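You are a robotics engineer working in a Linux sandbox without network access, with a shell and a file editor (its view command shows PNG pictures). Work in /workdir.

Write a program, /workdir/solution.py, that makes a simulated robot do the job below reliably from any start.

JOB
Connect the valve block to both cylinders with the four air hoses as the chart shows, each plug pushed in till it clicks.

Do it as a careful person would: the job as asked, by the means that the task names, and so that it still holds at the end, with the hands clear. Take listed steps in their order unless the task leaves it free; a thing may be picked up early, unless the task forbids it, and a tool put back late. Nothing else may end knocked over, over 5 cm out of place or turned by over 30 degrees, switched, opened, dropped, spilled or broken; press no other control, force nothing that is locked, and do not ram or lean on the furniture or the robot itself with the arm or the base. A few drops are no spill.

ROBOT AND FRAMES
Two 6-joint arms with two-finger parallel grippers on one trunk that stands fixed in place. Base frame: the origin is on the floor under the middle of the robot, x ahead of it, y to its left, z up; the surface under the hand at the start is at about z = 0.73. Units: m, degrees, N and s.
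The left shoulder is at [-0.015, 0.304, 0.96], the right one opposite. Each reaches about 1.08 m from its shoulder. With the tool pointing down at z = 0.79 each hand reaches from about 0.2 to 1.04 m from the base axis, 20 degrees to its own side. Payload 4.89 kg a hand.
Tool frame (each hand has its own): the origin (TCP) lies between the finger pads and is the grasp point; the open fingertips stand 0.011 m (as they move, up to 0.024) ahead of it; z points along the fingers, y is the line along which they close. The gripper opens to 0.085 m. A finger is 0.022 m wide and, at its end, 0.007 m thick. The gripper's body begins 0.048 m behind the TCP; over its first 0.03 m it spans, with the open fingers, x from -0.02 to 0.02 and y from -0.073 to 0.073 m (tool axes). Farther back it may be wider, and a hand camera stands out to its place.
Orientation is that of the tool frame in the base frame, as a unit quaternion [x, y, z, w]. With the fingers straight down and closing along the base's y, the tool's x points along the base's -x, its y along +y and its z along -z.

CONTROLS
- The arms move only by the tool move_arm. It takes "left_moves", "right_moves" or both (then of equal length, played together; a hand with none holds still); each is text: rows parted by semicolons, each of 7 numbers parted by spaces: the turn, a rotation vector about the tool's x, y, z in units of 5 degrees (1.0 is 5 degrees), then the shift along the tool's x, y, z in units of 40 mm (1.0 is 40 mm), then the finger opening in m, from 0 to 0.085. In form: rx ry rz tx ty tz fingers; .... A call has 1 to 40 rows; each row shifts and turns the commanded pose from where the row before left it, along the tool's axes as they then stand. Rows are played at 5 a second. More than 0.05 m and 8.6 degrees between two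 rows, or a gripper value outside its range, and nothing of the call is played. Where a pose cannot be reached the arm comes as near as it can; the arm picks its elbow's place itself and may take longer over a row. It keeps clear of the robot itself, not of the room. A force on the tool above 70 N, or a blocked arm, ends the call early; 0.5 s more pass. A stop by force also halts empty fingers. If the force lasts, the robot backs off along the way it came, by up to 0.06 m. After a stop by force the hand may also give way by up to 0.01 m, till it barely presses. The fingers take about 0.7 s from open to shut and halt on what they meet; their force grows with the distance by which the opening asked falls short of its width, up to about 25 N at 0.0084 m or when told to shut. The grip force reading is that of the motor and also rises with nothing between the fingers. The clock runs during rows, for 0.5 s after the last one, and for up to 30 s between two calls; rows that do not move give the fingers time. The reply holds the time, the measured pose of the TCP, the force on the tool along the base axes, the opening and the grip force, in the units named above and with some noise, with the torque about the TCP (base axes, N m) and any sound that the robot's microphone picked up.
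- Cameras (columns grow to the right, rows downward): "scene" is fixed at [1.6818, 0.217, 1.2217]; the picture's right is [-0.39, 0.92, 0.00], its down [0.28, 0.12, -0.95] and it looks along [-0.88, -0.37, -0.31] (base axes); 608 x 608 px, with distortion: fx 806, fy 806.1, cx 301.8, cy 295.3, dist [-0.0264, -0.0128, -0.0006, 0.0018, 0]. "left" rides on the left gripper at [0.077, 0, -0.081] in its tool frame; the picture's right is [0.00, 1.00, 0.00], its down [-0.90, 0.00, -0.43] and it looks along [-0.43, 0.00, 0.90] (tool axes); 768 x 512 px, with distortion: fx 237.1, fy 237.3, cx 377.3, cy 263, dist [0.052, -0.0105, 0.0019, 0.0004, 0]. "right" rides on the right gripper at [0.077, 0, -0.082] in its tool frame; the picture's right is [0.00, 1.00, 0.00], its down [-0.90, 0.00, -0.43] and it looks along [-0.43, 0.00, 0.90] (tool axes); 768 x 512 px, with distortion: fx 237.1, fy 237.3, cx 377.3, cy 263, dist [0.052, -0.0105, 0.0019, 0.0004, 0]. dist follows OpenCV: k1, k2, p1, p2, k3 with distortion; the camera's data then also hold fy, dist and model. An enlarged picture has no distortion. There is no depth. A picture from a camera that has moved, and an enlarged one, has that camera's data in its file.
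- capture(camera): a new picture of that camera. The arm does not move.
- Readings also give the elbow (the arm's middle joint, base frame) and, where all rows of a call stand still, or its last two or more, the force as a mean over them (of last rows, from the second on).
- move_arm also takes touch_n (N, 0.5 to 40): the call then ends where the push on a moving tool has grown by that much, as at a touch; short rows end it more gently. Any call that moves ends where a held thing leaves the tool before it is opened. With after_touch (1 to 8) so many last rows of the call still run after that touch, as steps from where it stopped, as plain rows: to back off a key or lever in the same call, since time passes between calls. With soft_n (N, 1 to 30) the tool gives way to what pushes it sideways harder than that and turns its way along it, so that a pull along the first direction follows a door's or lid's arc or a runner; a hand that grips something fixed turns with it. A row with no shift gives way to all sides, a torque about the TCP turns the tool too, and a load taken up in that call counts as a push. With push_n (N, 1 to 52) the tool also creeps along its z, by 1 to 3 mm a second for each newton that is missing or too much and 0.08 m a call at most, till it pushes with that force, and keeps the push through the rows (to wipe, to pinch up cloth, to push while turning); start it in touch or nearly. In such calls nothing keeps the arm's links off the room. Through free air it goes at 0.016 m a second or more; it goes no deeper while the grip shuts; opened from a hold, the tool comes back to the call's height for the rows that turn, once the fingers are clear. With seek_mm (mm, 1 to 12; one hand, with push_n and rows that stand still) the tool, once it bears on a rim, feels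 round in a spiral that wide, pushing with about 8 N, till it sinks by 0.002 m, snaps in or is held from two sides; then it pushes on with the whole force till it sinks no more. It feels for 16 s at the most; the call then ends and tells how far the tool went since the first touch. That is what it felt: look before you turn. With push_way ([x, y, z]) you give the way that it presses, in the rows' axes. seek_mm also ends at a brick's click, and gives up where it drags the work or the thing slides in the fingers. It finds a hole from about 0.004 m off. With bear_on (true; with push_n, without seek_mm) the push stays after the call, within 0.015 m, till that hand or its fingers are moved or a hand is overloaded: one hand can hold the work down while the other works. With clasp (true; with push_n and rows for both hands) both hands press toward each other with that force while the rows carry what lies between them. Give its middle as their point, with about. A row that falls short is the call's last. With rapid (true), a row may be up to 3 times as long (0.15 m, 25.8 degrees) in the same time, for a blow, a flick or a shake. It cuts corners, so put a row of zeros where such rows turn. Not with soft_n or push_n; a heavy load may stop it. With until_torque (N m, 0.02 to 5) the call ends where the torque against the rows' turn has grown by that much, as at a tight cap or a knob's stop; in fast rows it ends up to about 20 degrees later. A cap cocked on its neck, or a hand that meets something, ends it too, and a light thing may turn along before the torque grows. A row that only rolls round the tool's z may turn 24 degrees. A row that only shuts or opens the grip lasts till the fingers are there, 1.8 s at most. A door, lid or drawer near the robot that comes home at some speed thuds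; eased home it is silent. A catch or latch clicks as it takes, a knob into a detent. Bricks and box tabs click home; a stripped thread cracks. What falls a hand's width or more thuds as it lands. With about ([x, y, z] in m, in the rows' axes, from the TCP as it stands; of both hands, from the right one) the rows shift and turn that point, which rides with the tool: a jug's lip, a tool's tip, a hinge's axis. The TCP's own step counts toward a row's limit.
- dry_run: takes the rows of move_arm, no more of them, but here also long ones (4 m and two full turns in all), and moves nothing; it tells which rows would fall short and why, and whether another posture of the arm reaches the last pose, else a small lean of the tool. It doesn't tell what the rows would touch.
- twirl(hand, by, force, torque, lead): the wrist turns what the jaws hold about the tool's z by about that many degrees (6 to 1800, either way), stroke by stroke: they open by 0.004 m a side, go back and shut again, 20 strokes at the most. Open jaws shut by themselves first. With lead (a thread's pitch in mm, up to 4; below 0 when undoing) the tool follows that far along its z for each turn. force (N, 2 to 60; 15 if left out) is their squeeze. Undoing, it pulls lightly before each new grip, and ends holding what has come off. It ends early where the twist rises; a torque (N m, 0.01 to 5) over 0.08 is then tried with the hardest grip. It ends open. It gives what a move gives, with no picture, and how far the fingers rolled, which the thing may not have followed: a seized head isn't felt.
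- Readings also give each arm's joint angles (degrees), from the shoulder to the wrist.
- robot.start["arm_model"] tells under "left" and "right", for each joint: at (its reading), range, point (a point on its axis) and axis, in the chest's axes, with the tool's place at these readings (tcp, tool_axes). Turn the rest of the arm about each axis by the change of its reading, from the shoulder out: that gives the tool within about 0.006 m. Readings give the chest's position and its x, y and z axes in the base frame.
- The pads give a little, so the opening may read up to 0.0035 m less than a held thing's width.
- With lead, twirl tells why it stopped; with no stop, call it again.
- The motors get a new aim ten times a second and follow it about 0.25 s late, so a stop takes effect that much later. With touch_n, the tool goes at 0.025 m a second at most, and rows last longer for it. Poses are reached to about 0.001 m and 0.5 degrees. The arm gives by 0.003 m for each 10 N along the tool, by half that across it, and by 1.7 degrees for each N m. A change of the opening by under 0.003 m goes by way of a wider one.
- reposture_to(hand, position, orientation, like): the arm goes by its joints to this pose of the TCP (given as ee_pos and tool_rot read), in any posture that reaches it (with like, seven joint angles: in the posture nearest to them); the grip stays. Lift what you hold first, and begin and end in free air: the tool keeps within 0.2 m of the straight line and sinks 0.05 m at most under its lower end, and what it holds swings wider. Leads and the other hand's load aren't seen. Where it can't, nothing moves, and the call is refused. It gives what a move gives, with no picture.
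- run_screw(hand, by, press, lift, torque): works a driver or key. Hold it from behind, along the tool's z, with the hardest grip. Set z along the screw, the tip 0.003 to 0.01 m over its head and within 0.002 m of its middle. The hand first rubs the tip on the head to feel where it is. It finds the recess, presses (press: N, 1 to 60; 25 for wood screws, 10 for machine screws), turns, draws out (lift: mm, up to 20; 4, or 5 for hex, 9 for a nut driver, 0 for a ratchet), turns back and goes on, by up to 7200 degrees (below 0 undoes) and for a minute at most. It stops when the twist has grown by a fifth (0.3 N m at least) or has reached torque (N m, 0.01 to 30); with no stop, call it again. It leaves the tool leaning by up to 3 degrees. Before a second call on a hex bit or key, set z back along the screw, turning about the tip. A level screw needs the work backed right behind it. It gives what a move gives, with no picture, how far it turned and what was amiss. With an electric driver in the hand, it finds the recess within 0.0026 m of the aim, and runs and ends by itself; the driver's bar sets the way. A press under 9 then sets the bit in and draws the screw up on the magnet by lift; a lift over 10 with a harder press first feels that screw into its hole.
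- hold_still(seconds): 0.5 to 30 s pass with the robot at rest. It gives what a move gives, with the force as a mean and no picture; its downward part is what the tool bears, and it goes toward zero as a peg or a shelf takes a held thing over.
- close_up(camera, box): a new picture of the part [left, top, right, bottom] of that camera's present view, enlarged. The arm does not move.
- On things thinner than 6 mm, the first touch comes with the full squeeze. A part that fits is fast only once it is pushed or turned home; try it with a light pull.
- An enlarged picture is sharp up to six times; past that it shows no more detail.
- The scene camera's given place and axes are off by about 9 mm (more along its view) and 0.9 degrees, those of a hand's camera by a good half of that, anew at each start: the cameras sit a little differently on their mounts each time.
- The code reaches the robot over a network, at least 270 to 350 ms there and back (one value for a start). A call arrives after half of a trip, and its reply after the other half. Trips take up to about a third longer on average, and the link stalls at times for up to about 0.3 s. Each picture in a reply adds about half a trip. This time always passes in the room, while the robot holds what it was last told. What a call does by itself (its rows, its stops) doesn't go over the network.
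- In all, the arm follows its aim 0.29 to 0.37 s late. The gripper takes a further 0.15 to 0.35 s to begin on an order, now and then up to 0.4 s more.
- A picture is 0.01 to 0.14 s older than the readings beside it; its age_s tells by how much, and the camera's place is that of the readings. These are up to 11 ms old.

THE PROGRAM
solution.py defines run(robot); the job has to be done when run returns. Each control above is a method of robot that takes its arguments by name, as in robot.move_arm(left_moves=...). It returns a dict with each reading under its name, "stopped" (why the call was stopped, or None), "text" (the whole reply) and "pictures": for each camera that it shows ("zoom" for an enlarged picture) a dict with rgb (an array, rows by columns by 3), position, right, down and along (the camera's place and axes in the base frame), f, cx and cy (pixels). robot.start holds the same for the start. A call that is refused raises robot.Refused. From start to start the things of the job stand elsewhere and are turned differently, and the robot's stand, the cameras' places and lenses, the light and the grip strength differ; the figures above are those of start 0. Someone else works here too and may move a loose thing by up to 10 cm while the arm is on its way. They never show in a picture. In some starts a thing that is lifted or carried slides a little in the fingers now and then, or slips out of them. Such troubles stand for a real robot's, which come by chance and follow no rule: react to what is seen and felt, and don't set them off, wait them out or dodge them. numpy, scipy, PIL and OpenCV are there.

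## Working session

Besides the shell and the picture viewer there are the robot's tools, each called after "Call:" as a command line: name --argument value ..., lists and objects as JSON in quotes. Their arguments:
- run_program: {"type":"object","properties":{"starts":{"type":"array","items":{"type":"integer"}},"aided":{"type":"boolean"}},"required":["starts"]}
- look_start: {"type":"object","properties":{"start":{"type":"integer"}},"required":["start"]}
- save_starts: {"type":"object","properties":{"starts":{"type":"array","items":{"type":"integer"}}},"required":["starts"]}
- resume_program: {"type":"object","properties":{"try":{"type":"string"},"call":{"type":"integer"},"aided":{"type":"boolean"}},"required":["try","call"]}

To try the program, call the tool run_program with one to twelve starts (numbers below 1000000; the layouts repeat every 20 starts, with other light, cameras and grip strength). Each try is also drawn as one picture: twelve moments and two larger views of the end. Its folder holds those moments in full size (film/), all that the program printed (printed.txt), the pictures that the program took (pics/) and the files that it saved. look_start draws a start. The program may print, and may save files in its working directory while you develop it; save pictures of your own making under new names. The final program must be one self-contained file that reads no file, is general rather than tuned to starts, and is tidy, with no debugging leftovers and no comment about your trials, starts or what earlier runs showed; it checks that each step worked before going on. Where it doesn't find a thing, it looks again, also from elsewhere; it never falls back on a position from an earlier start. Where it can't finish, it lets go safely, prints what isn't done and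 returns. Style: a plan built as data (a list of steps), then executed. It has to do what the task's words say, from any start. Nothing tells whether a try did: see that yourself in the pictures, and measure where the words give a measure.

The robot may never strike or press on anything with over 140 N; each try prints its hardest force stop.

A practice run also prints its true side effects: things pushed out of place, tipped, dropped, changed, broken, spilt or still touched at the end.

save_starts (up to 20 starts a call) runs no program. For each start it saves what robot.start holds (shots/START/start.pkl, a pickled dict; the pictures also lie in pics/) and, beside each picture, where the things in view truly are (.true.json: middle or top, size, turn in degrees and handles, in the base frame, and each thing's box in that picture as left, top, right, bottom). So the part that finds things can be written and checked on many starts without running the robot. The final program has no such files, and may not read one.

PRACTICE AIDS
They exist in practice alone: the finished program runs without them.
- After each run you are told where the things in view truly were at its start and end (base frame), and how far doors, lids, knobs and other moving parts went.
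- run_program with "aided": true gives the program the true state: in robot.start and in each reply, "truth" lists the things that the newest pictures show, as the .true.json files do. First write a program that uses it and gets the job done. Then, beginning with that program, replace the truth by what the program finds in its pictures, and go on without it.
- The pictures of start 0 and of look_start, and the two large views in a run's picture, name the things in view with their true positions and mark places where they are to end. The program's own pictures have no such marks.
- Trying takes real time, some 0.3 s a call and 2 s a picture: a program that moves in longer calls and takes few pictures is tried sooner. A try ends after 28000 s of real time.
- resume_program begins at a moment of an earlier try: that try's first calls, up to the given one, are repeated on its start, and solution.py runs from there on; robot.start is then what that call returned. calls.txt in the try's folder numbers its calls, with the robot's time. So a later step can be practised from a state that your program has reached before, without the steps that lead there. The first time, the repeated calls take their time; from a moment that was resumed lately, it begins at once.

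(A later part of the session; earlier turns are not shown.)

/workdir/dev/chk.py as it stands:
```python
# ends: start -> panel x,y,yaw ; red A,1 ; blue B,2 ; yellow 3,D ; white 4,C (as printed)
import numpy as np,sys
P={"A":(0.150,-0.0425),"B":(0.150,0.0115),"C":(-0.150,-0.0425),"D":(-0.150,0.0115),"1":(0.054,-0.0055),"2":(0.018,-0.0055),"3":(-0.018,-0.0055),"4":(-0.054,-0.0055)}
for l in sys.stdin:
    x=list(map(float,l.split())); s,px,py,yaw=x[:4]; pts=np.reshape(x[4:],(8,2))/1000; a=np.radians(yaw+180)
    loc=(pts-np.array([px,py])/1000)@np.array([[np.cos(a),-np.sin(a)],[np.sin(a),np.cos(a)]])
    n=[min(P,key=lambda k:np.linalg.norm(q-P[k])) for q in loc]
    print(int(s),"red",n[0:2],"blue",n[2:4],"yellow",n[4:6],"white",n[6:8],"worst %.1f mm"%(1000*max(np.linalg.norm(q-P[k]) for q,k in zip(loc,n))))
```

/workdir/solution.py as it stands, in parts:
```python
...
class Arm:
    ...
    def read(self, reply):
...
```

Call:
resume_program --try "runs/029_start4080" --call 146 --aided true

```text
start 4080: the program ran to its end; ended at 353 s after 7 calls; force stops 0; side effects: ap panel is still touched; ap yellow b is still touched; picture: runs/030_start4080/film.png
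truly, at the start (base frame, m): red air hose middle [0.825, -0.243, 0.744]; red hose plug middle [0.961, -0.238, 0.747], turned 116.0 degrees; red hose plug middle [0.69, -0.248, 0.747], turned -100.0 degrees; blue air hose middle [0.824, -0.198, 0.744]; blue hose plug middle [0.959, -0.193, 0.747], turned -99.0 degrees; blue hose plug middle [0.688, -0.203, 0.747], turned 130.0 degrees; yellow air hose middle [0.464, -0.211, 0.744]; yellow hose plug middle [0.599, -0.206, 0.747], turned 142.0 degrees; yellow hose plug middle [0.328, -0.216, 0.747], turned -99.0 degrees; white air hose middle [0.465, -0.256, 0.744]; white hose plug middle [0.601, -0.251, 0.747], turned -93.0 degrees; white hose plug middle [0.33, -0.261, 0.747], turned 107.0 degrees; hose chart middle [0.604, -0.535, 0.903], turned 180.0 degrees; valve panel middle [0.649, -0.356, 0.762], turned -178.0 degrees
truly, at the end (base frame, m): red air hose middle [0.777, -0.361, 0.837]; red hose plug middle [0.8, -0.392, 0.794], turned -88.0 degrees; red hose plug middle [0.703, -0.358, 0.794], turned 138.0 degrees; blue air hose middle [0.744, -0.33, 0.835]; blue hose plug middle [0.798, -0.338, 0.794], turned -88.0 degrees; blue hose plug middle [0.667, -0.36, 0.794], turned 140.0 degrees; yellow air hose middle [0.571, -0.314, 0.813]; yellow hose plug middle [0.625, -0.226, 0.75], turned -22.0 degrees; yellow hose plug middle [0.499, -0.348, 0.794], turned 91.0 degrees; white air hose middle [0.557, -0.385, 0.864]; white hose plug middle [0.595, -0.362, 0.794], turned -41.0 degrees; white hose plug middle [0.5, -0.403, 0.794], turned 92.0 degrees; valve panel middle [0.649, -0.355, 0.762], turned -178.0 degrees; hose kit board middle [0.647, -0.298, 0.735], turned -178.0 degrees; hose chart middle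 [0.604, -0.535, 0.903], turned 180.0 degrees
start tcp [ 497.6 -330.6  834. ] F [-0.2  0.4 -1.2] w 0.0139 None  [] [(array([ 498., -350.,  816.]), 5)] [array([ 649., -355.,  762.])]
touch tcp [ 498.1 -330.5  824.1] F [0.1 0.2 0. ] w 0.0139 None l changed by as much as was asked; the commanded pose now lies on [] [(array([ 499., -350.,  806.]), 5)] [array([ 649., -355.,  762.])]
press 22 {'seek_mm': 7} tcp [ 498.2 -328.1  807.8] F [0.  0.7 9.3] w 0.0139 snap 6 (right hand): it sank and bears again, or is held from two side [[0.0001, 0.0027, -0.0163]] [(array([ 498., -348.,  794.]), 3)] [array([ 649., -355.,  762.])]
  ease tcp [ 498.2 -328.1  807.8] F [-0.2 -0.7  1.6] w 0.0139 None  [] [(array([ 499., -348.,  794.]), 3)] [array([ 649., -355.,  762.])]
```

```bash
cd /workdir; cp dev/main.py solution.py; cmp solution.py dev/main_v5.py && echo "solution.py = v5"; grep -n -i -E "truth|aided|open\(|debug|trial|TODO" solution.py
```

```text
solution.py = v5
```

Call:
run_program --starts '[5001,5002,5003,5004,5006,5007,5008,5009,5010]'

```text
start 5001: the program ran to its end; ended at 380 s after 176 calls; force stops 0; side effects: none; picture: runs/031_start5001/film.png
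truly, at the start (base frame, m): red air hose middle [0.75, 0.401, 0.744]; red hose plug middle [0.845, 0.498, 0.747], turned 160.0 degrees; red hose plug middle [0.655, 0.304, 0.747], turned -56.0 degrees; blue air hose middle [0.718, 0.433, 0.744]; blue hose plug middle [0.812, 0.53, 0.747], turned -55.0 degrees; blue hose plug middle [0.623, 0.336, 0.747], turned 174.0 degrees; yellow air hose middle [0.466, 0.175, 0.744]; yellow hose plug middle [0.561, 0.272, 0.747], turned -175.0 degrees; yellow hose plug middle [0.372, 0.078, 0.747], turned -55.0 degrees; white air hose middle [0.499, 0.144, 0.744]; white hose plug middle [0.593, 0.241, 0.747], turned -49.0 degrees; white hose plug middle [0.404, 0.047, 0.747], turned 150.0 degrees; hose chart middle [0.816, 0.078, 0.903], turned -136.0 degrees; valve panel middle [0.7, 0.199, 0.762], turned -134.0 degrees; hose kit board middle [0.659, 0.239, 0.735], turned -134.0 degrees
truly, at the end (base frame, m): red air hose middle [0.786, 0.247, 0.865]; red hose plug middle [0.835, 0.277, 0.794], turned -47.0 degrees; red hose plug middle [0.742, 0.234, 0.794], turned 79.0 degrees; blue air hose middle [0.758, 0.257, 0.861]; blue hose plug middle [0.797, 0.314, 0.794], turned -47.0 degrees; blue hose plug middle [0.717, 0.208, 0.794], turned 90.0 degrees; yellow air hose middle [0.645, 0.142, 0.86]; yellow hose plug middle [0.691, 0.182, 0.794], turned 0.0 degrees; yellow hose plug middle [0.587, 0.1, 0.794], turned 138.0 degrees; white air hose middle [0.655, 0.112, 0.864]; white hose plug middle [0.666, 0.157, 0.794], turned 18.0 degrees; white hose plug middle [0.626, 0.062, 0.794], turned 136.0 degrees; hose kit board middle [0.659, 0.239, 0.735], turned -134.0 degrees; valve panel middle [0.7, 0.199, 0.762],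 turned -134.0 degrees; hose chart middle [0.816, 0.078, 0.903], turned -136.0 degrees
All four hoses are connected.

start 5002: the program ran to its end; ended at 383 s after 176 calls; force stops 0; side effects: none; picture: runs/031_start5002/film.png
truly, at the start (base frame, m): red air hose middle [0.718, 0.397, 0.744]; red hose plug middle [0.808, 0.498, 0.747], turned 163.0 degrees; red hose plug middle [0.629, 0.295, 0.747], turned -53.0 degrees; blue air hose middle [0.685, 0.426, 0.744]; blue hose plug middle [0.774, 0.528, 0.747], turned -52.0 degrees; blue hose plug middle [0.595, 0.324, 0.747], turned 177.0 degrees; yellow air hose middle [0.447, 0.155, 0.744]; yellow hose plug middle [0.537, 0.257, 0.747], turned -172.0 degrees; yellow hose plug middle [0.358, 0.053, 0.747], turned -52.0 degrees; white air hose middle [0.481, 0.126, 0.744]; white hose plug middle [0.57, 0.228, 0.747], turned -46.0 degrees; white hose plug middle [0.392, 0.024, 0.747], turned 153.0 degrees; hose chart middle [0.82, 0.083, 0.903], turned -134.0 degrees; valve panel middle [0.68, 0.191, 0.762], turned -131.0 degrees; hose kit board middle [0.636, 0.229, 0.735], turned -131.0 degrees
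truly, at the end (base frame, m): red air hose middle [0.763, 0.244, 0.865]; red hose plug middle [0.811, 0.276, 0.794], turned -44.0 degrees; red hose plug middle [0.719, 0.228, 0.794], turned 85.0 degrees; blue air hose middle [0.734, 0.252, 0.861]; blue hose plug middle [0.77, 0.312, 0.794], turned -42.0 degrees; blue hose plug middle [0.696, 0.201, 0.794], turned 94.0 degrees; yellow air hose middle [0.628, 0.132, 0.861]; yellow hose plug middle [0.672, 0.174, 0.794], turned 3.0 degrees; yellow hose plug middle [0.572, 0.086, 0.794], turned 139.0 degrees; white air hose middle [0.639, 0.103, 0.864]; white hose plug middle [0.648, 0.147, 0.794], turned 18.0 degrees; white hose plug middle [0.613, 0.051, 0.794], turned 136.0 degrees; hose kit board middle [0.636, 0.229, 0.735], turned -131.0 degrees; valve panel middle [0.68, 0.191, 0.762], turned -131.0 degrees; hose chart middle [0.82, 0.083, 0.903], turned -134.0 degrees
All four hoses are connected.

start 5003: the program ran to its end; ended at 369 s after 176 calls; force stops 0; side effects: none; picture: runs/031_start5003/film.png
truly, at the start (base frame, m): red air hose middle [0.74, 0.378, 0.744]; red hose plug middle [0.838, 0.471, 0.747], turned 158.0 degrees; red hose plug middle [0.642, 0.284, 0.747], turned -58.0 degrees; blue air hose middle [0.709, 0.41, 0.744]; blue hose plug middle [0.807, 0.504, 0.747], turned -57.0 degrees; blue hose plug middle [0.611, 0.317, 0.747], turned 172.0 degrees; yellow air hose middle [0.449, 0.162, 0.744]; yellow hose plug middle [0.547, 0.255, 0.747], turned -177.0 degrees; yellow hose plug middle [0.351, 0.068, 0.747], turned -57.0 degrees; white air hose middle [0.48, 0.129, 0.744]; white hose plug middle [0.578, 0.223, 0.747], turned -51.0 degrees;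 white hose plug middle [0.382, 0.036, 0.747], turned 148.0 degrees; hose chart middle [0.794, 0.054, 0.903], turned -134.0 degrees; valve panel middle [0.683, 0.177, 0.762], turned -136.0 degrees; hose kit board middle [0.643, 0.219, 0.735], turned -136.0 degrees
truly, at the end (base frame, m): red air hose middle [0.771, 0.222, 0.865]; red hose plug middle [0.821, 0.25, 0.794], turned -48.0 degrees; red hose plug middle [0.726, 0.21, 0.794], turned 69.0 degrees; blue air hose middle [0.742, 0.233, 0.861]; blue hose plug middle [0.784, 0.289, 0.794], turned -47.0 degrees; blue hose plug middle [0.7, 0.186, 0.794], turned 84.0 degrees; yellow air hose middle [0.625, 0.122, 0.861]; yellow hose plug middle [0.674, 0.161, 0.794], turned -2.0 degrees; yellow hose plug middle [0.567, 0.082, 0.794], turned 134.0 degrees; white air hose middle [0.636, 0.092, 0.863]; white hose plug middle [0.648, 0.136, 0.793], turned 43.0 degrees; white hose plug middle [0.604, 0.043, 0.794], turned 136.0 degrees; hose kit board middle [0.643, 0.219, 0.735], turned -136.0 degrees; valve panel middle [0.683, 0.177, 0.762], turned -136.0 degrees; hose chart middle [0.794, 0.054, 0.903], turned -134.0 degrees
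All four hoses are connected.

start 5004: the program ran to its end; ended at 382 s after 176 calls; force stops 0; side effects: none; picture: runs/031_start5004/film.png
truly, at the start (base frame, m): red air hose middle [0.831, 0.455, 0.744]; red hose plug middle [0.919, 0.558, 0.747], turned 164.0 degrees; red hose plug middle [0.743, 0.352, 0.747], turned -52.0 degrees; blue air hose middle [0.797, 0.484, 0.744]; blue hose plug middle [0.884, 0.587, 0.747], turned -51.0 degrees; blue hose plug middle [0.709, 0.381, 0.747], turned 178.0 degrees; yellow air hose middle [0.563, 0.21, 0.744]; yellow hose plug middle [0.651, 0.313, 0.747], turned -171.0 degrees; yellow hose plug middle [0.475, 0.107, 0.747], turned -51.0 degrees; white air hose middle [0.597, 0.181, 0.744]; white hose plug middle [0.685, 0.284, 0.747], turned -45.0 degrees; white hose plug middle [0.509, 0.078, 0.747], turned 154.0 degrees; hose chart middle [0.867, 0.052, 0.903], turned -137.0 degrees; hose kit board middle [0.75, 0.287, 0.735], turned -130.0 degrees
truly, at the end (base frame, m): red air hose middle [0.878, 0.302, 0.864]; red hose plug middle [0.924, 0.336, 0.794], turned -42.0 degrees; red hose plug middle [0.833, 0.287, 0.794], turned 57.0 degrees; blue air hose middle [0.848, 0.31, 0.861]; blue hose plug middle [0.883, 0.371, 0.794], turned -40.0 degrees; blue hose plug middle [0.81, 0.259, 0.794], turned 96.0 degrees; yellow air hose middle [0.744, 0.188, 0.861]; yellow hose plug middle [0.787, 0.232, 0.793], turned 5.0 degrees; yellow hose plug middle [0.688, 0.142, 0.794], turned 139.0 degrees; white air hose middle [0.754, 0.16, 0.864]; white hose plug middle [0.763, 0.205, 0.794], turned 6.0 degrees; white hose plug middle [0.729, 0.107, 0.794], turned 139.0 degrees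; hose kit board middle [0.75, 0.287, 0.735], turned -130.0 degrees; valve panel middle [0.795, 0.249, 0.762], turned -130.0 degrees; hose chart middle [0.867, 0.052, 0.903], turned -137.0 degrees
All four hoses are connected.

start 5006: the program ran to its end; ended at 388 s after 176 calls; force stops 0; side effects: none; picture: runs/031_start5006/film.png
truly, at the start (base frame, m): red air hose middle [0.735, 0.409, 0.744]; red hose plug middle [0.832, 0.504, 0.747], turned 159.0 degrees; red hose plug middle [0.638, 0.314, 0.747], turned -58.0 degrees; blue air hose middle [0.704, 0.441, 0.744]; blue hose plug middle [0.801, 0.536, 0.747], turned -56.0 degrees; blue hose plug middle [0.607, 0.346, 0.747], turned 172.0 degrees; yellow air hose middle [0.447, 0.189, 0.744]; yellow hose plug middle [0.543, 0.284, 0.747], turned -176.0 degrees; yellow hose plug middle [0.35, 0.094, 0.747], turned -56.0 degrees; white air hose middle [0.478, 0.157, 0.744]; white hose plug middle [0.575, 0.252, 0.747], turned -51.0 degrees; white hose plug middle [0.381, 0.062, 0.747], turned 149.0 degrees; hose chart middle [0.749, 0.023, 0.903], turned -140.0 degrees; valve panel middle [0.681, 0.207, 0.762], turned -136.0 degrees; hose kit board middle [0.64, 0.249, 0.735], turned -136.0 degrees
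truly, at the end (base frame, m): red air hose middle [0.768, 0.254, 0.865]; red hose plug middle [0.818, 0.282, 0.794], turned -46.0 degrees; red hose plug middle [0.723, 0.241, 0.794], turned 70.0 degrees; blue air hose middle [0.74, 0.264, 0.861]; blue hose plug middle [0.78, 0.321, 0.794], turned -46.0 degrees; blue hose plug middle [0.698, 0.216, 0.794], turned 89.0 degrees; yellow air hose middle [0.624, 0.152, 0.861]; yellow hose plug middle [0.672, 0.191, 0.794], turned -2.0 degrees; yellow hose plug middle [0.566, 0.111, 0.794], turned 136.0 degrees; white air hose middle [0.633, 0.122, 0.864]; white hose plug middle [0.646, 0.166, 0.793], turned 10.0 degrees; white hose plug middle [0.603, 0.072, 0.794], turned 136.0 degrees; hose kit board middle [0.64, 0.249, 0.735], turned -136.0 degrees; valve panel middle [0.681, 0.207, 0.762], turned -136.0 degrees; hose chart middle [0.749, 0.023, 0.903], turned -140.0 degrees
All four hoses are connected.

start 5007: the program ran to its end; ended at 372 s after 176 calls; force stops 0; side effects: none; picture: runs/031_start5007/film.png
truly, at the start (base frame, m): red air hose middle [0.738, 0.391, 0.744]; red hose plug middle [0.839, 0.481, 0.747], turned 156.0 degrees; red hose plug middle [0.636, 0.302, 0.747], turned -61.0 degrees; blue air hose middle [0.708, 0.425, 0.744]; blue hose plug middle [0.809, 0.515, 0.747], turned -59.0 degrees; blue hose plug middle [0.606, 0.335, 0.747], turned 170.0 degrees; yellow air hose middle [0.438, 0.187, 0.744]; yellow hose plug middle [0.54, 0.277, 0.747], turned -179.0 degrees; yellow hose plug middle [0.336, 0.097, 0.747], turned -59.0 degrees; white air hose middle [0.468, 0.153, 0.744]; white hose plug middle [0.569, 0.243, 0.747], turned -54.0 degrees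; white hose plug middle [0.366, 0.063, 0.747], turned 146.0 degrees; hose chart middle [0.741, 0.003, 0.903], turned -132.0 degrees; valve panel middle [0.673, 0.193, 0.762], turned -139.0 degrees; hose kit board middle [0.635, 0.236, 0.735], turned -139.0 degrees
truly, at the end (base frame, m): red air hose middle [0.762, 0.235, 0.865]; red hose plug middle [0.813, 0.261, 0.794], turned -50.0 degrees; red hose plug middle [0.717, 0.225, 0.794], turned 83.0 degrees; blue air hose middle [0.735, 0.245, 0.861]; blue hose plug middle [0.778, 0.301, 0.794], turned -48.0 degrees; blue hose plug middle [0.69, 0.201, 0.794], turned 86.0 degrees; yellow air hose middle [0.614, 0.14, 0.861]; yellow hose plug middle [0.663, 0.177, 0.794], turned -4.0 degrees; yellow hose plug middle [0.553, 0.102, 0.794], turned 131.0 degrees; white air hose middle [0.622, 0.109, 0.864]; white hose plug middle [0.636, 0.153, 0.794], turned 18.0 degrees; white hose plug middle [0.588, 0.062, 0.794], turned 132.0 degrees; hose kit board middle [0.635, 0.236, 0.735], turned -139.0 degrees; valve panel middle [0.673, 0.193, 0.762], turned -139.0 degrees; hose chart middle [0.741, 0.003, 0.903], turned -132.0 degrees
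All four hoses are connected.

start 5008: the program ran to its end; ended at 382 s after 176 calls; force stops 0; side effects: none; picture: runs/031_start5008/film.png
truly, at the start (base frame, m): red air hose middle [0.762, 0.404, 0.744]; red hose plug middle [0.856, 0.501, 0.747], turned 160.0 degrees; red hose plug middle [0.668, 0.307, 0.747], turned -56.0 degrees; blue air hose middle [0.73, 0.435, 0.744]; blue hose plug middle [0.824, 0.533, 0.747], turned -55.0 degrees; blue hose plug middle [0.636, 0.338, 0.747], turned 174.0 degrees; yellow air hose middle [0.48, 0.177, 0.744]; yellow hose plug middle [0.574, 0.274, 0.747], turned -175.0 degrees; yellow hose plug middle [0.385, 0.079, 0.747], turned -55.0 degrees; white air hose middle [0.512, 0.145, 0.744]; white hose plug middle [0.606, 0.243, 0.747], turned -49.0 degrees; white hose plug middle [0.418, 0.048, 0.747], turned 151.0 degrees; hose chart middle [0.821, 0.085, 0.903], turned -134.0 degrees; valve panel middle [0.713, 0.201, 0.762], turned -134.0 degrees; hose kit board middle [0.672, 0.241, 0.735], turned -134.0 degrees
truly, at the end (base frame, m): red air hose middle [0.8, 0.25, 0.865]; red hose plug middle [0.848, 0.28, 0.794], turned -45.0 degrees; red hose plug middle [0.755, 0.236, 0.794], turned 89.0 degrees; blue air hose middle [0.771, 0.258, 0.861]; blue hose plug middle [0.809, 0.317, 0.794], turned -44.0 degrees; blue hose plug middle [0.73, 0.21, 0.794], turned 91.0 degrees; yellow air hose middle [0.659, 0.143, 0.86]; yellow hose plug middle [0.705, 0.185, 0.794], turned 0.0 degrees; yellow hose plug middle [0.601, 0.101, 0.794], turned 137.0 degrees; white air hose middle [0.669, 0.114, 0.864]; white hose plug middle [0.68, 0.159, 0.794], turned 13.0 degrees; white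 hose plug middle [0.639, 0.064, 0.794], turned 137.0 degrees; hose kit board middle [0.672, 0.241, 0.735], turned -134.0 degrees; valve panel middle [0.713, 0.201, 0.762], turned -134.0 degrees; hose chart middle [0.821, 0.085, 0.903], turned -134.0 degrees
All four hoses are connected.

start 5009: the program ran to its end; ended at 374 s after 176 calls; force stops 0; side effects: none; picture: runs/031_start5009/film.png
truly, at the start (base frame, m): red air hose middle [0.722, 0.404, 0.744]; red hose plug middle [0.808, 0.508, 0.747], turned 165.0 degrees; red hose plug middle [0.636, 0.299, 0.747], turned -51.0 degrees; blue air hose middle [0.687, 0.432, 0.744]; blue hose plug middle [0.773, 0.537, 0.747], turned -50.0 degrees; blue hose plug middle [0.601, 0.328, 0.747], turned 179.0 degrees; yellow air hose middle [0.458, 0.154, 0.744]; yellow hose plug middle [0.544, 0.259, 0.747], turned -170.0 degrees; yellow hose plug middle [0.372, 0.05, 0.747], turned -50.0 degrees; white air hose middle [0.493, 0.126, 0.744]; white hose plug middle [0.579, 0.23, 0.747], turned -44.0 degrees; white hose plug middle [0.407, 0.021, 0.747], turned 155.0 degrees; hose kit board middle [0.645, 0.234, 0.735], turned -129.0 degrees; hose chart middle [0.823, 0.075, 0.903], turned -135.0 degrees; valve panel middle [0.689, 0.197, 0.762], turned -129.0 degrees
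truly, at the end (base frame, m): red air hose middle [0.771, 0.253, 0.865]; red hose plug middle [0.817, 0.287, 0.794], turned -41.0 degrees; red hose plug middle [0.728, 0.236, 0.794], turned 77.0 degrees; blue air hose middle [0.742, 0.26, 0.861]; blue hose plug middle [0.776, 0.321, 0.794], turned -40.0 degrees; blue hose plug middle [0.705, 0.208, 0.794], turned 96.0 degrees; yellow air hose middle [0.64, 0.134, 0.861]; yellow hose plug middle [0.682, 0.18, 0.794], turned 16.0 degrees; yellow hose plug middle [0.585, 0.089, 0.794], turned 142.0 degrees; white air hose middle [0.652, 0.109, 0.864]; white hose plug middle [0.659, 0.153, 0.794], turned 22.0 degrees; white hose plug middle [0.627, 0.055, 0.794], turned 142.0 degrees; hose kit board middle [0.645, 0.234, 0.735], turned -129.0 degrees; valve panel middle [0.69, 0.197, 0.762], turned -129.0 degrees; hose chart middle [0.823, 0.075, 0.903], turned -135.0 degrees
All four hoses are connected.

start 5010: the program ran to its end; ended at 380 s after 176 calls; force stops 0; side effects: none; picture: runs/031_start5010/film.png
truly, at the start (base frame, m): red air hose middle [0.718, 0.416, 0.744]; red hose plug middle [0.805, 0.519, 0.747], turned 164.0 degrees; red hose plug middle [0.63, 0.312, 0.747], turned -52.0 degrees; blue air hose middle [0.683, 0.445, 0.744]; blue hose plug middle [0.771, 0.548, 0.747], turned -51.0 degrees; blue hose plug middle [0.596, 0.341, 0.747], turned 178.0 degrees; yellow air hose middle [0.45, 0.17, 0.744]; yellow hose plug middle [0.538, 0.274, 0.747], turned -171.0 degrees; yellow hose plug middle [0.362, 0.067, 0.747], turned -51.0 degrees; white air hose middle [0.485, 0.141, 0.744]; white hose plug middle [0.572, 0.245, 0.747], turned -45.0 degrees;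 white hose plug middle [0.397, 0.038, 0.747], turned 154.0 degrees; hose chart middle [0.825, 0.103, 0.903], turned -134.0 degrees; hose kit board middle [0.638, 0.247, 0.735], turned -130.0 degrees; valve panel middle [0.682, 0.21, 0.762], turned -130.0 degrees; data button middle [0.947, 0.594, 0.751], turned -135.0 degrees
truly, at the end (base frame, m): red air hose middle [0.765, 0.263, 0.864]; red hose plug middle [0.811, 0.297, 0.794], turned -42.0 degrees; red hose plug middle [0.721, 0.248, 0.793], turned 48.0 degrees; blue air hose middle [0.735, 0.272, 0.861]; blue hose plug middle [0.77, 0.332, 0.794], turned -41.0 degrees; blue hose plug middle [0.698, 0.22, 0.794], turned 95.0 degrees; yellow air hose middle [0.631, 0.149, 0.861]; yellow hose plug middle [0.674, 0.193, 0.794], turned 4.0 degrees; yellow hose plug middle [0.576, 0.103, 0.794], turned 141.0 degrees; white air hose middle [0.643, 0.122, 0.864]; white hose plug middle [0.651, 0.165, 0.794], turned 24.0 degrees; white hose plug middle [0.617, 0.068, 0.794], turned 139.0 degrees; hose kit board middle [0.638, 0.247, 0.735], turned -130.0 degrees; valve panel middle [0.682, 0.21, 0.762], turned -130.0 degrees; hose chart middle [0.825, 0.103, 0.903], turned -134.0 degrees
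All four hoses are connected.
```

```bash
cd /workdir; python3 dev/chk.py <<'E' | cut -c1-110
5001 700 199 -134 835 277 742 234 797 314 717 208 691 182 587 100 666 157 626 62
5002 680 191 -131 811 276 719 228 770 312 696 201 672 174 572 86 648 147 613 51
5003 683 177 -136 821 250 726 210 784 289 700 186 674 161 567 82 648 136 604 43
5004 795 249 -130 924 336 833 287 883 371 810 259 787 232 688 142 763 205 729 107
5006 681 207 -136 818 282 723 241 780 321 698 216 672 191 566 111 646 166 603 72
5007 673 193 -139 813 261 717 225 778 301 690 201 663 177 553 102 636 153 588 62
5008 713 201 -134 848 280 755 236 809 317 730 210 705 185 601 101 680 159 639 64
5009 690 197 -129 817 287 728 236 776 321 705 208 682 180 585 89 659 153 627 55
5010 682 210 -130 811 297 721 248 770 332 698 220 674 193 576 103 651 165 617 68
E
```

```text
5001 red ['A', '1'] blue ['B', '2'] yellow ['3', 'D'] white ['4', 'C'] worst 1.4 mm
5002 red ['A', '1'] blue ['B', '2'] yellow ['3', 'D'] white ['4', 'C'] worst 1.3 mm
5003 red ['A', '1'] blue ['B', '2'] yellow ['3', 'D'] white ['4', 'C'] worst 1.2 mm
5004 red ['A', '1'] blue ['B', '2'] yellow ['3', 'D'] white ['4', 'C'] worst 2.2 mm
5006 red ['A', '1'] blue ['B', '2'] yellow ['3', 'D'] white ['4', 'C'] worst 1.8 mm
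5007 red ['A', '1'] blue ['B', '2'] yellow ['3', 'D'] white ['4', 'C'] worst 2.0 mm
5008 red ['A', '1'] blue ['B', '2'] yellow ['3', 'D'] white ['4', 'C'] worst 0.9 mm
5009 red ['A', '1'] blue ['B', '2'] yellow ['3', 'D'] white ['4', 'C'] worst 2.1 mm
5010 red ['A', '1'] blue ['B', '2'] yellow ['3', 'D'] white ['4', 'C'] worst 1.2 mm
```

Call:
run_program --starts '[5011,5012,5013,5014,5015,5016,5017,5018,5019]'

```text
start 5011: the program ran to its end; ended at 376 s after 176 calls; force stops 0; side effects: none; picture: runs/032_start5011/film.png
truly, at the start (base frame, m): red air hose middle [0.716, 0.389, 0.744]; red hose plug middle [0.809, 0.488, 0.747], turned 161.0 degrees; red hose plug middle [0.623, 0.29, 0.747], turned -55.0 degrees; blue air hose middle [0.683, 0.42, 0.744]; blue hose plug middle [0.776, 0.518, 0.747], turned -54.0 degrees; blue hose plug middle [0.59, 0.321, 0.747], turned 175.0 degrees; yellow air hose middle [0.437, 0.157, 0.744]; yellow hose plug middle [0.529, 0.256, 0.747], turned -174.0 degrees; yellow hose plug middle [0.344, 0.059, 0.747], turned -54.0 degrees; white air hose middle [0.469, 0.126, 0.744]; white hose plug middle [0.562, 0.225, 0.747], turned -48.0 degrees; white hose plug middle [0.377, 0.028, 0.747], turned 151.0 degrees; hose chart middle [0.768, 0.045, 0.903], turned -133.0 degrees; valve panel middle [0.67, 0.185, 0.762], turned -133.0 degrees; hose kit board middle [0.628, 0.225, 0.735], turned -133.0 degrees
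truly, at the end (base frame, m): red air hose middle [0.755, 0.236, 0.865]; red hose plug middle [0.804, 0.266, 0.794], turned -45.0 degrees; red hose plug middle [0.711, 0.221, 0.794], turned 84.0 degrees; blue air hose middle [0.727, 0.244, 0.861]; blue hose plug middle [0.764, 0.303, 0.794], turned -45.0 degrees; blue hose plug middle [0.686, 0.195, 0.794], turned 99.0 degrees; yellow air hose middle [0.616, 0.127, 0.861]; yellow hose plug middle [0.662, 0.168, 0.794], turned 2.0 degrees; yellow hose plug middle [0.559, 0.084, 0.794], turned 139.0 degrees; white air hose middle [0.627, 0.098, 0.864]; white hose plug middle [0.637, 0.142, 0.794], turned 20.0 degrees; white hose plug middle [0.598, 0.047, 0.794], turned 138.0 degrees; hose kit board middle [0.628, 0.225, 0.735], turned -133.0 degrees; valve panel middle [0.67, 0.185, 0.762], turned -133.0 degrees; hose chart middle [0.768, 0.045, 0.903], turned -133.0 degrees
All four hoses are connected.

start 5012: the program ran to its end; ended at 381 s after 176 calls; force stops 0; side effects: none; picture: runs/032_start5012/film.png
truly, at the start (base frame, m): red air hose middle [0.763, 0.389, 0.744]; red hose plug middle [0.863, 0.481, 0.747], turned 157.0 degrees; red hose plug middle [0.664, 0.298, 0.747], turned -60.0 degrees; blue air hose middle [0.733, 0.423, 0.744]; blue hose plug middle [0.833, 0.514, 0.747], turned -58.0 degrees; blue hose plug middle [0.633, 0.331, 0.747], turned 171.0 degrees; yellow air hose middle [0.468, 0.179, 0.744]; yellow hose plug middle [0.567, 0.271, 0.747], turned -178.0 degrees; yellow hose plug middle [0.368, 0.088, 0.747], turned -58.0 degrees; white air hose middle [0.498, 0.146, 0.744]; white hose plug middle [0.598, 0.238, 0.747], turned -52.0 degrees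; white hose plug middle [0.398, 0.055, 0.747], turned 147.0 degrees; hose chart middle [0.828, 0.07, 0.903], turned -135.0 degrees; valve panel middle [0.702, 0.19, 0.762], turned -137.0 degrees; hose kit board middle [0.663, 0.232, 0.735], turned -137.0 degrees
truly, at the end (base frame, m): red air hose middle [0.791, 0.233, 0.865]; red hose plug middle [0.842, 0.26, 0.794], turned -48.0 degrees; red hose plug middle [0.746, 0.222, 0.794], turned 68.0 degrees; blue air hose middle [0.763, 0.244, 0.861]; blue hose plug middle [0.805, 0.3, 0.794], turned -50.0 degrees; blue hose plug middle [0.719, 0.198, 0.794], turned 93.0 degrees; yellow air hose middle [0.644, 0.136, 0.861]; yellow hose plug middle [0.693, 0.174, 0.793], turned -3.0 degrees; yellow hose plug middle [0.584, 0.097, 0.794], turned 134.0 degrees; white air hose middle [0.652, 0.107, 0.864]; white hose plug middle [0.666, 0.149, 0.793], turned 1.0 degrees; white hose plug middle [0.62, 0.057, 0.794], turned 134.0 degrees; hose kit board middle [0.663, 0.232, 0.735], turned -137.0 degrees; valve panel middle [0.703, 0.19, 0.762], turned -138.0 degrees; hose chart middle [0.828, 0.07, 0.903], turned -135.0 degrees
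All four hoses are connected.

start 5013: the program ran to its end; ended at 375 s after 176 calls; force stops 0; side effects: none; picture: runs/032_start5013/film.png
truly, at the start (base frame, m): red air hose middle [0.739, 0.4, 0.744]; red hose plug middle [0.832, 0.5, 0.747], turned 161.0 degrees; red hose plug middle [0.647, 0.301, 0.747], turned -55.0 degrees; blue air hose middle [0.707, 0.431, 0.744]; blue hose plug middle [0.799, 0.53, 0.747], turned -54.0 degrees; blue hose plug middle [0.614, 0.332, 0.747], turned 175.0 degrees; yellow air hose middle [0.461, 0.167, 0.744]; yellow hose plug middle [0.554, 0.267, 0.747], turned -173.0 degrees; yellow hose plug middle [0.369, 0.068, 0.747], turned -54.0 degrees; white air hose middle [0.494, 0.137, 0.744]; white hose plug middle [0.587, 0.236, 0.747], turned -48.0 degrees; white hose plug middle [0.402, 0.038, 0.747], turned 152.0 degrees; hose chart middle [0.826, 0.103, 0.903], turned -135.0 degrees; valve panel middle [0.694, 0.196, 0.762], turned -133.0 degrees; hose kit board middle [0.652, 0.236, 0.735], turned -133.0 degrees
truly, at the end (base frame, m): red air hose middle [0.78, 0.247, 0.865]; red hose plug middle [0.828, 0.278, 0.794], turned -44.0 degrees; red hose plug middle [0.735, 0.232, 0.794], turned 83.0 degrees; blue air hose middle [0.75, 0.256, 0.861]; blue hose plug middle [0.788, 0.314, 0.793], turned -44.0 degrees; blue hose plug middle [0.711, 0.206, 0.794], turned 88.0 degrees; yellow air hose middle [0.64, 0.138, 0.861]; yellow hose plug middle [0.686, 0.18, 0.794], turned 2.0 degrees; yellow hose plug middle [0.584, 0.095, 0.794], turned 139.0 degrees; white air hose middle [0.652, 0.11, 0.864]; white hose plug middle [0.662, 0.153, 0.794], turned 16.0 degrees; white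 hose plug middle [0.623, 0.058, 0.794], turned 140.0 degrees; hose kit board middle [0.652, 0.236, 0.735], turned -133.0 degrees; valve panel middle [0.695, 0.196, 0.762], turned -133.0 degrees; hose chart middle [0.826, 0.103, 0.903], turned -135.0 degrees
All four hoses are connected.

start 5014: the program ran to its end; ended at 400 s after 176 calls; force stops 0; side effects: none; picture: runs/032_start5014/film.png
truly, at the start (base frame, m): red air hose middle [0.764, 0.4, 0.744]; red hose plug middle [0.867, 0.489, 0.747], turned 155.0 degrees; red hose plug middle [0.662, 0.312, 0.747], turned -61.0 degrees; blue air hose middle [0.735, 0.434, 0.744]; blue hose plug middle [0.837, 0.523, 0.747], turned -60.0 degrees; blue hose plug middle [0.632, 0.346, 0.747], turned 169.0 degrees; yellow air hose middle [0.463, 0.199, 0.744]; yellow hose plug middle [0.565, 0.287, 0.747], turned -180.0 degrees; yellow hose plug middle [0.36, 0.11, 0.747], turned -60.0 degrees; white air hose middle [0.492, 0.165, 0.744]; white hose plug middle [0.594, 0.253, 0.747], turned -54.0 degrees; white hose plug middle [0.39, 0.076, 0.747], turned 145.0 degrees; hose chart middle [0.795, 0.042, 0.903], turned -134.0 degrees; hose kit board middle [0.659, 0.246, 0.735], turned -139.0 degrees; valve panel middle [0.697, 0.202, 0.762], turned -139.0 degrees
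truly, at the end (base frame, m): red air hose middle [0.788, 0.243, 0.865]; red hose plug middle [0.839, 0.269, 0.794], turned -50.0 degrees; red hose plug middle [0.742, 0.234, 0.794], turned 68.0 degrees; blue air hose middle [0.759, 0.256, 0.861]; blue hose plug middle [0.803, 0.31, 0.794], turned -50.0 degrees; blue hose plug middle [0.714, 0.21, 0.794], turned 87.0 degrees; yellow air hose middle [0.637, 0.15, 0.861]; yellow hose plug middle [0.687, 0.187, 0.794], turned -4.0 degrees; yellow hose plug middle [0.576, 0.113, 0.794], turned 134.0 degrees; white air hose middle [0.644, 0.121, 0.864]; white hose plug middle [0.66, 0.163, 0.794], turned -1.0 degrees; white hose plug middle [0.612, 0.072, 0.794], turned 132.0 degrees; hose kit board middle [0.66, 0.246, 0.735], turned -139.0 degrees; valve panel middle [0.698, 0.202, 0.762], turned -139.0 degrees; hose chart middle [0.795, 0.042, 0.903], turned -134.0 degrees
All four hoses are connected.

start 5015: the program ran to its end; ended at 399 s after 176 calls; force stops 0; side effects: none; picture: runs/032_start5015/film.png
truly, at the start (base frame, m): red air hose middle [0.857, 0.411, 0.744]; red hose plug middle [0.954, 0.505, 0.747], turned 158.0 degrees; red hose plug middle [0.759, 0.317, 0.747], turned -58.0 degrees; blue air hose middle [0.826, 0.443, 0.744]; blue hose plug middle [0.923, 0.537, 0.747], turned -57.0 degrees; blue hose plug middle [0.728, 0.35, 0.747], turned 172.0 degrees; yellow air hose middle [0.566, 0.194, 0.744]; yellow hose plug middle [0.663, 0.288, 0.747], turned -177.0 degrees; yellow hose plug middle [0.468, 0.101, 0.747], turned -57.0 degrees; white air hose middle [0.597, 0.162, 0.744]; white hose plug middle [0.694, 0.256, 0.747], turned -51.0 degrees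; white hose plug middle [0.499, 0.068, 0.747], turned 148.0 degrees; hose chart middle [0.882, 0.065, 0.903], turned -133.0 degrees; hose kit board middle [0.76, 0.252, 0.735], turned -136.0 degrees
truly, at the end (base frame, m): red air hose middle [0.889, 0.255, 0.865]; red hose plug middle [0.938, 0.283, 0.794], turned -47.0 degrees; red hose plug middle [0.843, 0.243, 0.794], turned 93.0 degrees; blue air hose middle [0.859, 0.266, 0.861]; blue hose plug middle [0.9, 0.322, 0.794], turned -49.0 degrees; blue hose plug middle [0.817, 0.219, 0.794], turned 87.0 degrees; yellow air hose middle [0.743, 0.155, 0.861]; yellow hose plug middle [0.79, 0.194, 0.794], turned -1.0 degrees; yellow hose plug middle [0.684, 0.114, 0.794], turned 134.0 degrees; white air hose middle [0.752, 0.125, 0.864]; white hose plug middle [0.765, 0.169, 0.794], turned 8.0 degrees; white hose plug middle [0.721, 0.075, 0.794], turned 135.0 degrees; hose kit board middle [0.76, 0.252, 0.735], turned -136.0 degrees; valve panel middle [0.8, 0.21, 0.762], turned -136.0 degrees; hose chart middle [0.882, 0.065, 0.903], turned -133.0 degrees
All four hoses are connected.

start 5016: the program ran to its end; ended at 381 s after 176 calls; force stops 0; side effects: none; picture: runs/032_start5016/film.png
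truly, at the start (base frame, m): red air hose middle [0.723, 0.339, 0.744]; red hose plug middle [0.819, 0.434, 0.747], turned 159.0 degrees; red hose plug middle [0.626, 0.244, 0.747], turned -58.0 degrees; blue air hose middle [0.691, 0.371, 0.744]; blue hose plug middle [0.788, 0.466, 0.747], turned -56.0 degrees; blue hose plug middle [0.594, 0.276, 0.747], turned 172.0 degrees; yellow air hose middle [0.434, 0.119, 0.744]; yellow hose plug middle [0.531, 0.214, 0.747], turned -176.0 degrees; yellow hose plug middle [0.337, 0.024, 0.747], turned -56.0 degrees; white air hose middle [0.466, 0.087, 0.744]; white hose plug middle [0.562, 0.182, 0.747], turned -51.0 degrees; white hose plug middle [0.369, -0.008, 0.747], turned 149.0 degrees; hose chart middle [0.803, 0.06, 0.903], turned -135.0 degrees; valve panel middle [0.668, 0.137, 0.762], turned -136.0 degrees; hose kit board middle [0.628, 0.178, 0.735], turned -136.0 degrees
truly, at the end (base frame, m): red air hose middle [0.756, 0.183, 0.865]; red hose plug middle [0.805, 0.212, 0.794], turned -48.0 degrees; red hose plug middle [0.711, 0.171, 0.794], turned 85.0 degrees; blue air hose middle [0.727, 0.194, 0.861]; blue hose plug middle [0.767, 0.25, 0.793], turned -48.0 degrees; blue hose plug middle [0.685, 0.146, 0.794], turned 91.0 degrees; yellow air hose middle [0.612, 0.081, 0.86]; yellow hose plug middle [0.659, 0.121, 0.794], turned -1.0 degrees; yellow hose plug middle [0.553, 0.04, 0.794], turned 137.0 degrees; white air hose middle [0.621, 0.052, 0.864]; white hose plug middle [0.634, 0.095, 0.794], turned 10.0 degrees; white hose plug middle [0.591, 0.002, 0.794], turned 136.0 degrees; hose kit board middle [0.628, 0.178, 0.735], turned -136.0 degrees; valve panel middle [0.668, 0.137, 0.762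], turned -136.0 degrees; hose chart middle [0.803, 0.06, 0.903], turned -135.0 degrees
All four hoses are connected.

start 5017: the program ran to its end; ended at 386 s after 176 calls; force stops 0; side effects: none; picture: runs/032_start5017/film.png
truly, at the start (base frame, m): red air hose middle [0.746, 0.42, 0.744]; red hose plug middle [0.835, 0.523, 0.747], turned 163.0 degrees; red hose plug middle [0.657, 0.318, 0.747], turned -53.0 degrees; blue air hose middle [0.712, 0.45, 0.744]; blue hose plug middle [0.801, 0.552, 0.747], turned -52.0 degrees; blue hose plug middle [0.623, 0.348, 0.747], turned 177.0 degrees; yellow air hose middle [0.475, 0.179, 0.744]; yellow hose plug middle [0.564, 0.281, 0.747], turned -172.0 degrees; yellow hose plug middle [0.386, 0.077, 0.747], turned -52.0 degrees; white air hose middle [0.509, 0.149, 0.744]; white hose plug middle [0.598, 0.251, 0.747], turned -46.0 degrees; white hose plug middle [0.42, 0.047, 0.747], turned 154.0 degrees; hose chart middle [0.803, 0.06, 0.903], turned -135.0 degrees; valve panel middle [0.707, 0.215, 0.762], turned -131.0 degrees; hose kit board middle [0.663, 0.253, 0.735], turned -131.0 degrees
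truly, at the end (base frame, m): red air hose middle [0.791, 0.269, 0.865]; red hose plug middle [0.838, 0.301, 0.794], turned -42.0 degrees; red hose plug middle [0.747, 0.252, 0.794], turned 91.0 degrees; blue air hose middle [0.762, 0.276, 0.861]; blue hose plug middle [0.797, 0.336, 0.793], turned -43.0 degrees; blue hose plug middle [0.723, 0.225, 0.794], turned 94.0 degrees; yellow air hose middle [0.656, 0.155, 0.861]; yellow hose plug middle [0.7, 0.198, 0.794], turned 5.0 degrees; yellow hose plug middle [0.6, 0.11, 0.794], turned 139.0 degrees; white air hose middle [0.668, 0.127, 0.864]; white hose plug middle [0.676, 0.171, 0.794], turned 17.0 degrees; white hose plug middle [0.641, 0.074, 0.794], turned 140.0 degrees; hose kit board middle [0.664, 0.253, 0.735], turned -131.0 degrees; valve panel middle [0.708, 0.215, 0.762], turned -131.0 degrees; hose chart middle [0.803, 0.06, 0.903], turned -135.0 degrees
All four hoses are connected.

start 5018: the program ran to its end; ended at 384 s after 176 calls; force stops 0; side effects: none; picture: runs/032_start5018/film.png
truly, at the start (base frame, m): red air hose middle [0.773, 0.387, 0.744]; red hose plug middle [0.869, 0.483, 0.747], turned 159.0 degrees; red hose plug middle [0.677, 0.291, 0.747], turned -57.0 degrees; blue air hose middle [0.741, 0.419, 0.744]; blue hose plug middle [0.837, 0.515, 0.747], turned -56.0 degrees; blue hose plug middle [0.645, 0.323, 0.747], turned 173.0 degrees; yellow air hose middle [0.487, 0.165, 0.744]; yellow hose plug middle [0.582, 0.26, 0.747], turned -176.0 degrees; yellow hose plug middle [0.391, 0.069, 0.747], turned -56.0 degrees; white air hose middle [0.518, 0.133, 0.744]; white hose plug middle [0.614, 0.229, 0.747], turned -50.0 degrees; white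 hose plug middle [0.422, 0.037, 0.747], turned 150.0 degrees; hose chart middle [0.8, 0.056, 0.903], turned -134.0 degrees; valve panel middle [0.721, 0.185, 0.762], turned -135.0 degrees; hose kit board middle [0.68, 0.226, 0.735], turned -135.0 degrees
truly, at the end (base frame, m): red air hose middle [0.808, 0.232, 0.865]; red hose plug middle [0.857, 0.261, 0.794], turned -46.0 degrees; red hose plug middle [0.762, 0.22, 0.794], turned 75.0 degrees; blue air hose middle [0.779, 0.242, 0.861]; blue hose plug middle [0.819, 0.299, 0.794], turned -48.0 degrees; blue hose plug middle [0.737, 0.194, 0.794], turned 92.0 degrees; yellow air hose middle [0.665, 0.128, 0.861]; yellow hose plug middle [0.712, 0.169, 0.794], turned -1.0 degrees; yellow hose plug middle [0.606, 0.087, 0.794], turned 137.0 degrees; white air hose middle [0.674, 0.1, 0.864]; white hose plug middle [0.686, 0.143, 0.794], turned 20.0 degrees; white hose plug middle [0.644, 0.049, 0.794], turned 135.0 degrees; hose kit board middle [0.68, 0.226, 0.735], turned -135.0 degrees; valve panel middle [0.721, 0.185, 0.762], turned -135.0 degrees; hose chart middle [0.8, 0.056, 0.903], turned -134.0 degrees
All four hoses are connected.

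start 5019: the program ran to its end; ended at 382 s after 176 calls; force stops 0; side effects: none; picture: runs/032_start5019/film.png
truly, at the start (base frame, m): red air hose middle [0.788, 0.415, 0.744]; red hose plug middle [0.888, 0.506, 0.747], turned 157.0 degrees; red hose plug middle [0.688, 0.324, 0.747], turned -60.0 degrees; blue air hose middle [0.758, 0.448, 0.744]; blue hose plug middle [0.858, 0.539, 0.747], turned -58.0 degrees; blue hose plug middle [0.657, 0.357, 0.747], turned 170.0 degrees; yellow air hose middle [0.491, 0.206, 0.744]; yellow hose plug middle [0.591, 0.297, 0.747], turned -178.0 degrees; yellow hose plug middle [0.391, 0.114, 0.747], turned -58.0 degrees; white air hose middle [0.522, 0.172, 0.744]; white hose plug middle [0.622, 0.264, 0.747], turned -53.0 degrees; white hose plug middle [0.421, 0.081, 0.747], turned 147.0 degrees; hose chart middle [0.865, 0.113, 0.903], turned -136.0 degrees; hose kit board middle [0.687, 0.258, 0.735], turned -138.0 degrees; valve panel middle [0.726, 0.215, 0.762], turned -138.0 degrees
truly, at the end (base frame, m): red air hose middle [0.816, 0.259, 0.865]; red hose plug middle [0.866, 0.285, 0.794], turned -50.0 degrees; red hose plug middle [0.77, 0.248, 0.794], turned 84.0 degrees; blue air hose middle [0.787, 0.269, 0.861]; blue hose plug middle [0.829, 0.325, 0.794], turned -50.0 degrees; blue hose plug middle [0.743, 0.224, 0.794], turned 87.0 degrees; yellow air hose middle [0.667, 0.162, 0.861]; yellow hose plug middle [0.717, 0.199, 0.794], turned -3.0 degrees; yellow hose plug middle [0.608, 0.123, 0.794], turned 135.0 degrees; white air hose middle [0.676, 0.132, 0.864]; white hose plug middle [0.69, 0.175, 0.794], turned 7.0 degrees; white hose plug middle [0.644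, 0.083, 0.794], turned 133.0 degrees; hose kit board middle [0.687, 0.258, 0.735], turned -138.0 degrees; valve panel middle [0.726, 0.215, 0.762], turned -138.0 degrees; hose chart middle [0.865, 0.113, 0.903], turned -136.0 degrees
All four hoses are connected.
```

```bash
cd /workdir; python3 dev/chk.py <<'E'
5011 670 185 -133 804 266 711 221 764 303 686 195 662 168 559 84 637 142 598 47
5012 703 190 -138 842 260 746 222 805 300 719 198 693 174 584 97 666 149 620 57
5013 695 196 -133 828 278 735 232 788 314 711 206 686 180 584 95 662 153 623 58
5014 698 202 -139 839 269 742 234 803 310 714 210 687 187 576 113 660 163 612 72
5015 800 210 -136 938 283 843 243 900 322 817 219 790 194 684 114 765 169 721 75
5016 668 137 -136 805 212 711 171 767 250 685 146 659 121 553 40 634 95 591 2
5017 708 215 -131 838 301 747 252 797 336 723 225 700 198 600 110 676 171 641 74
5018 721 185 -135 857 261 762 220 819 299 737 194 712 169 606 87 686 143 644 49
5019 726 215 -138 866 285 770 248 829 325 743 224 717 199 608 123 690 175 644 83
E
for d in runs/029_* runs/031_* runs/032_*; do cmp -s solution.py $d/solution.py && echo same || echo "DIFFERS $d"; done | sort | uniq -c; grep -H -v "All four hoses are connected" runs/029_*/printed.txt runs/031_*/printed.txt runs/032_*/printed.txt; grep -n -E "^import|^from" solution.py
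```

```text
5011 red ['A', '1'] blue ['B', '2'] yellow ['3', 'D'] white ['4', 'C'] worst 1.0 mm
5012 red ['A', '1'] blue ['B', '2'] yellow ['3', 'D'] white ['4', 'C'] worst 2.1 mm
5013 red ['A', '1'] blue ['B', '2'] yellow ['3', 'D'] white ['4', 'C'] worst 1.3 mm
5014 red ['A', '1'] blue ['B', '2'] yellow ['3', 'D'] white ['4', 'C'] worst 1.4 mm
5015 red ['A', '1'] blue ['B', '2'] yellow ['3', 'D'] white ['4', 'C'] worst 1.0 mm
5016 red ['A', '1'] blue ['B', '2'] yellow ['3', 'D'] white ['4', 'C'] worst 1.4 mm
5017 red ['A', '1'] blue ['B', '2'] yellow ['3', 'D'] white ['4', 'C'] worst 1.1 mm
5018 red ['A', '1'] blue ['B', '2'] yellow ['3', 'D'] white ['4', 'C'] worst 1.3 mm
5019 red ['A', '1'] blue ['B', '2'] yellow ['3', 'D'] white ['4', 'C'] worst 1.3 mm
     30 same
runs/029_start4080/printed.txt:The yellow plug for port D: the plug has slipped from the fingers.
runs/029_start4080/printed.txt:The yellow plug for port 3: no loose plug is in reach.
8:import functools
9:import itertools
10:from collections import namedtuple
12:import cv2
13:import numpy as np
14:from scipy.optimize import least_squares
15:from scipy.spatial.transform import Rotation
```

```bash
cd /workdir && cmp solution.py dev/main_v5.py && echo identical && python3 -c "import ast;ast.parse(open('solution.py').read());print('parses')" && wc -l solution.py
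```

```text
identical
parses
1091 solution.py
```

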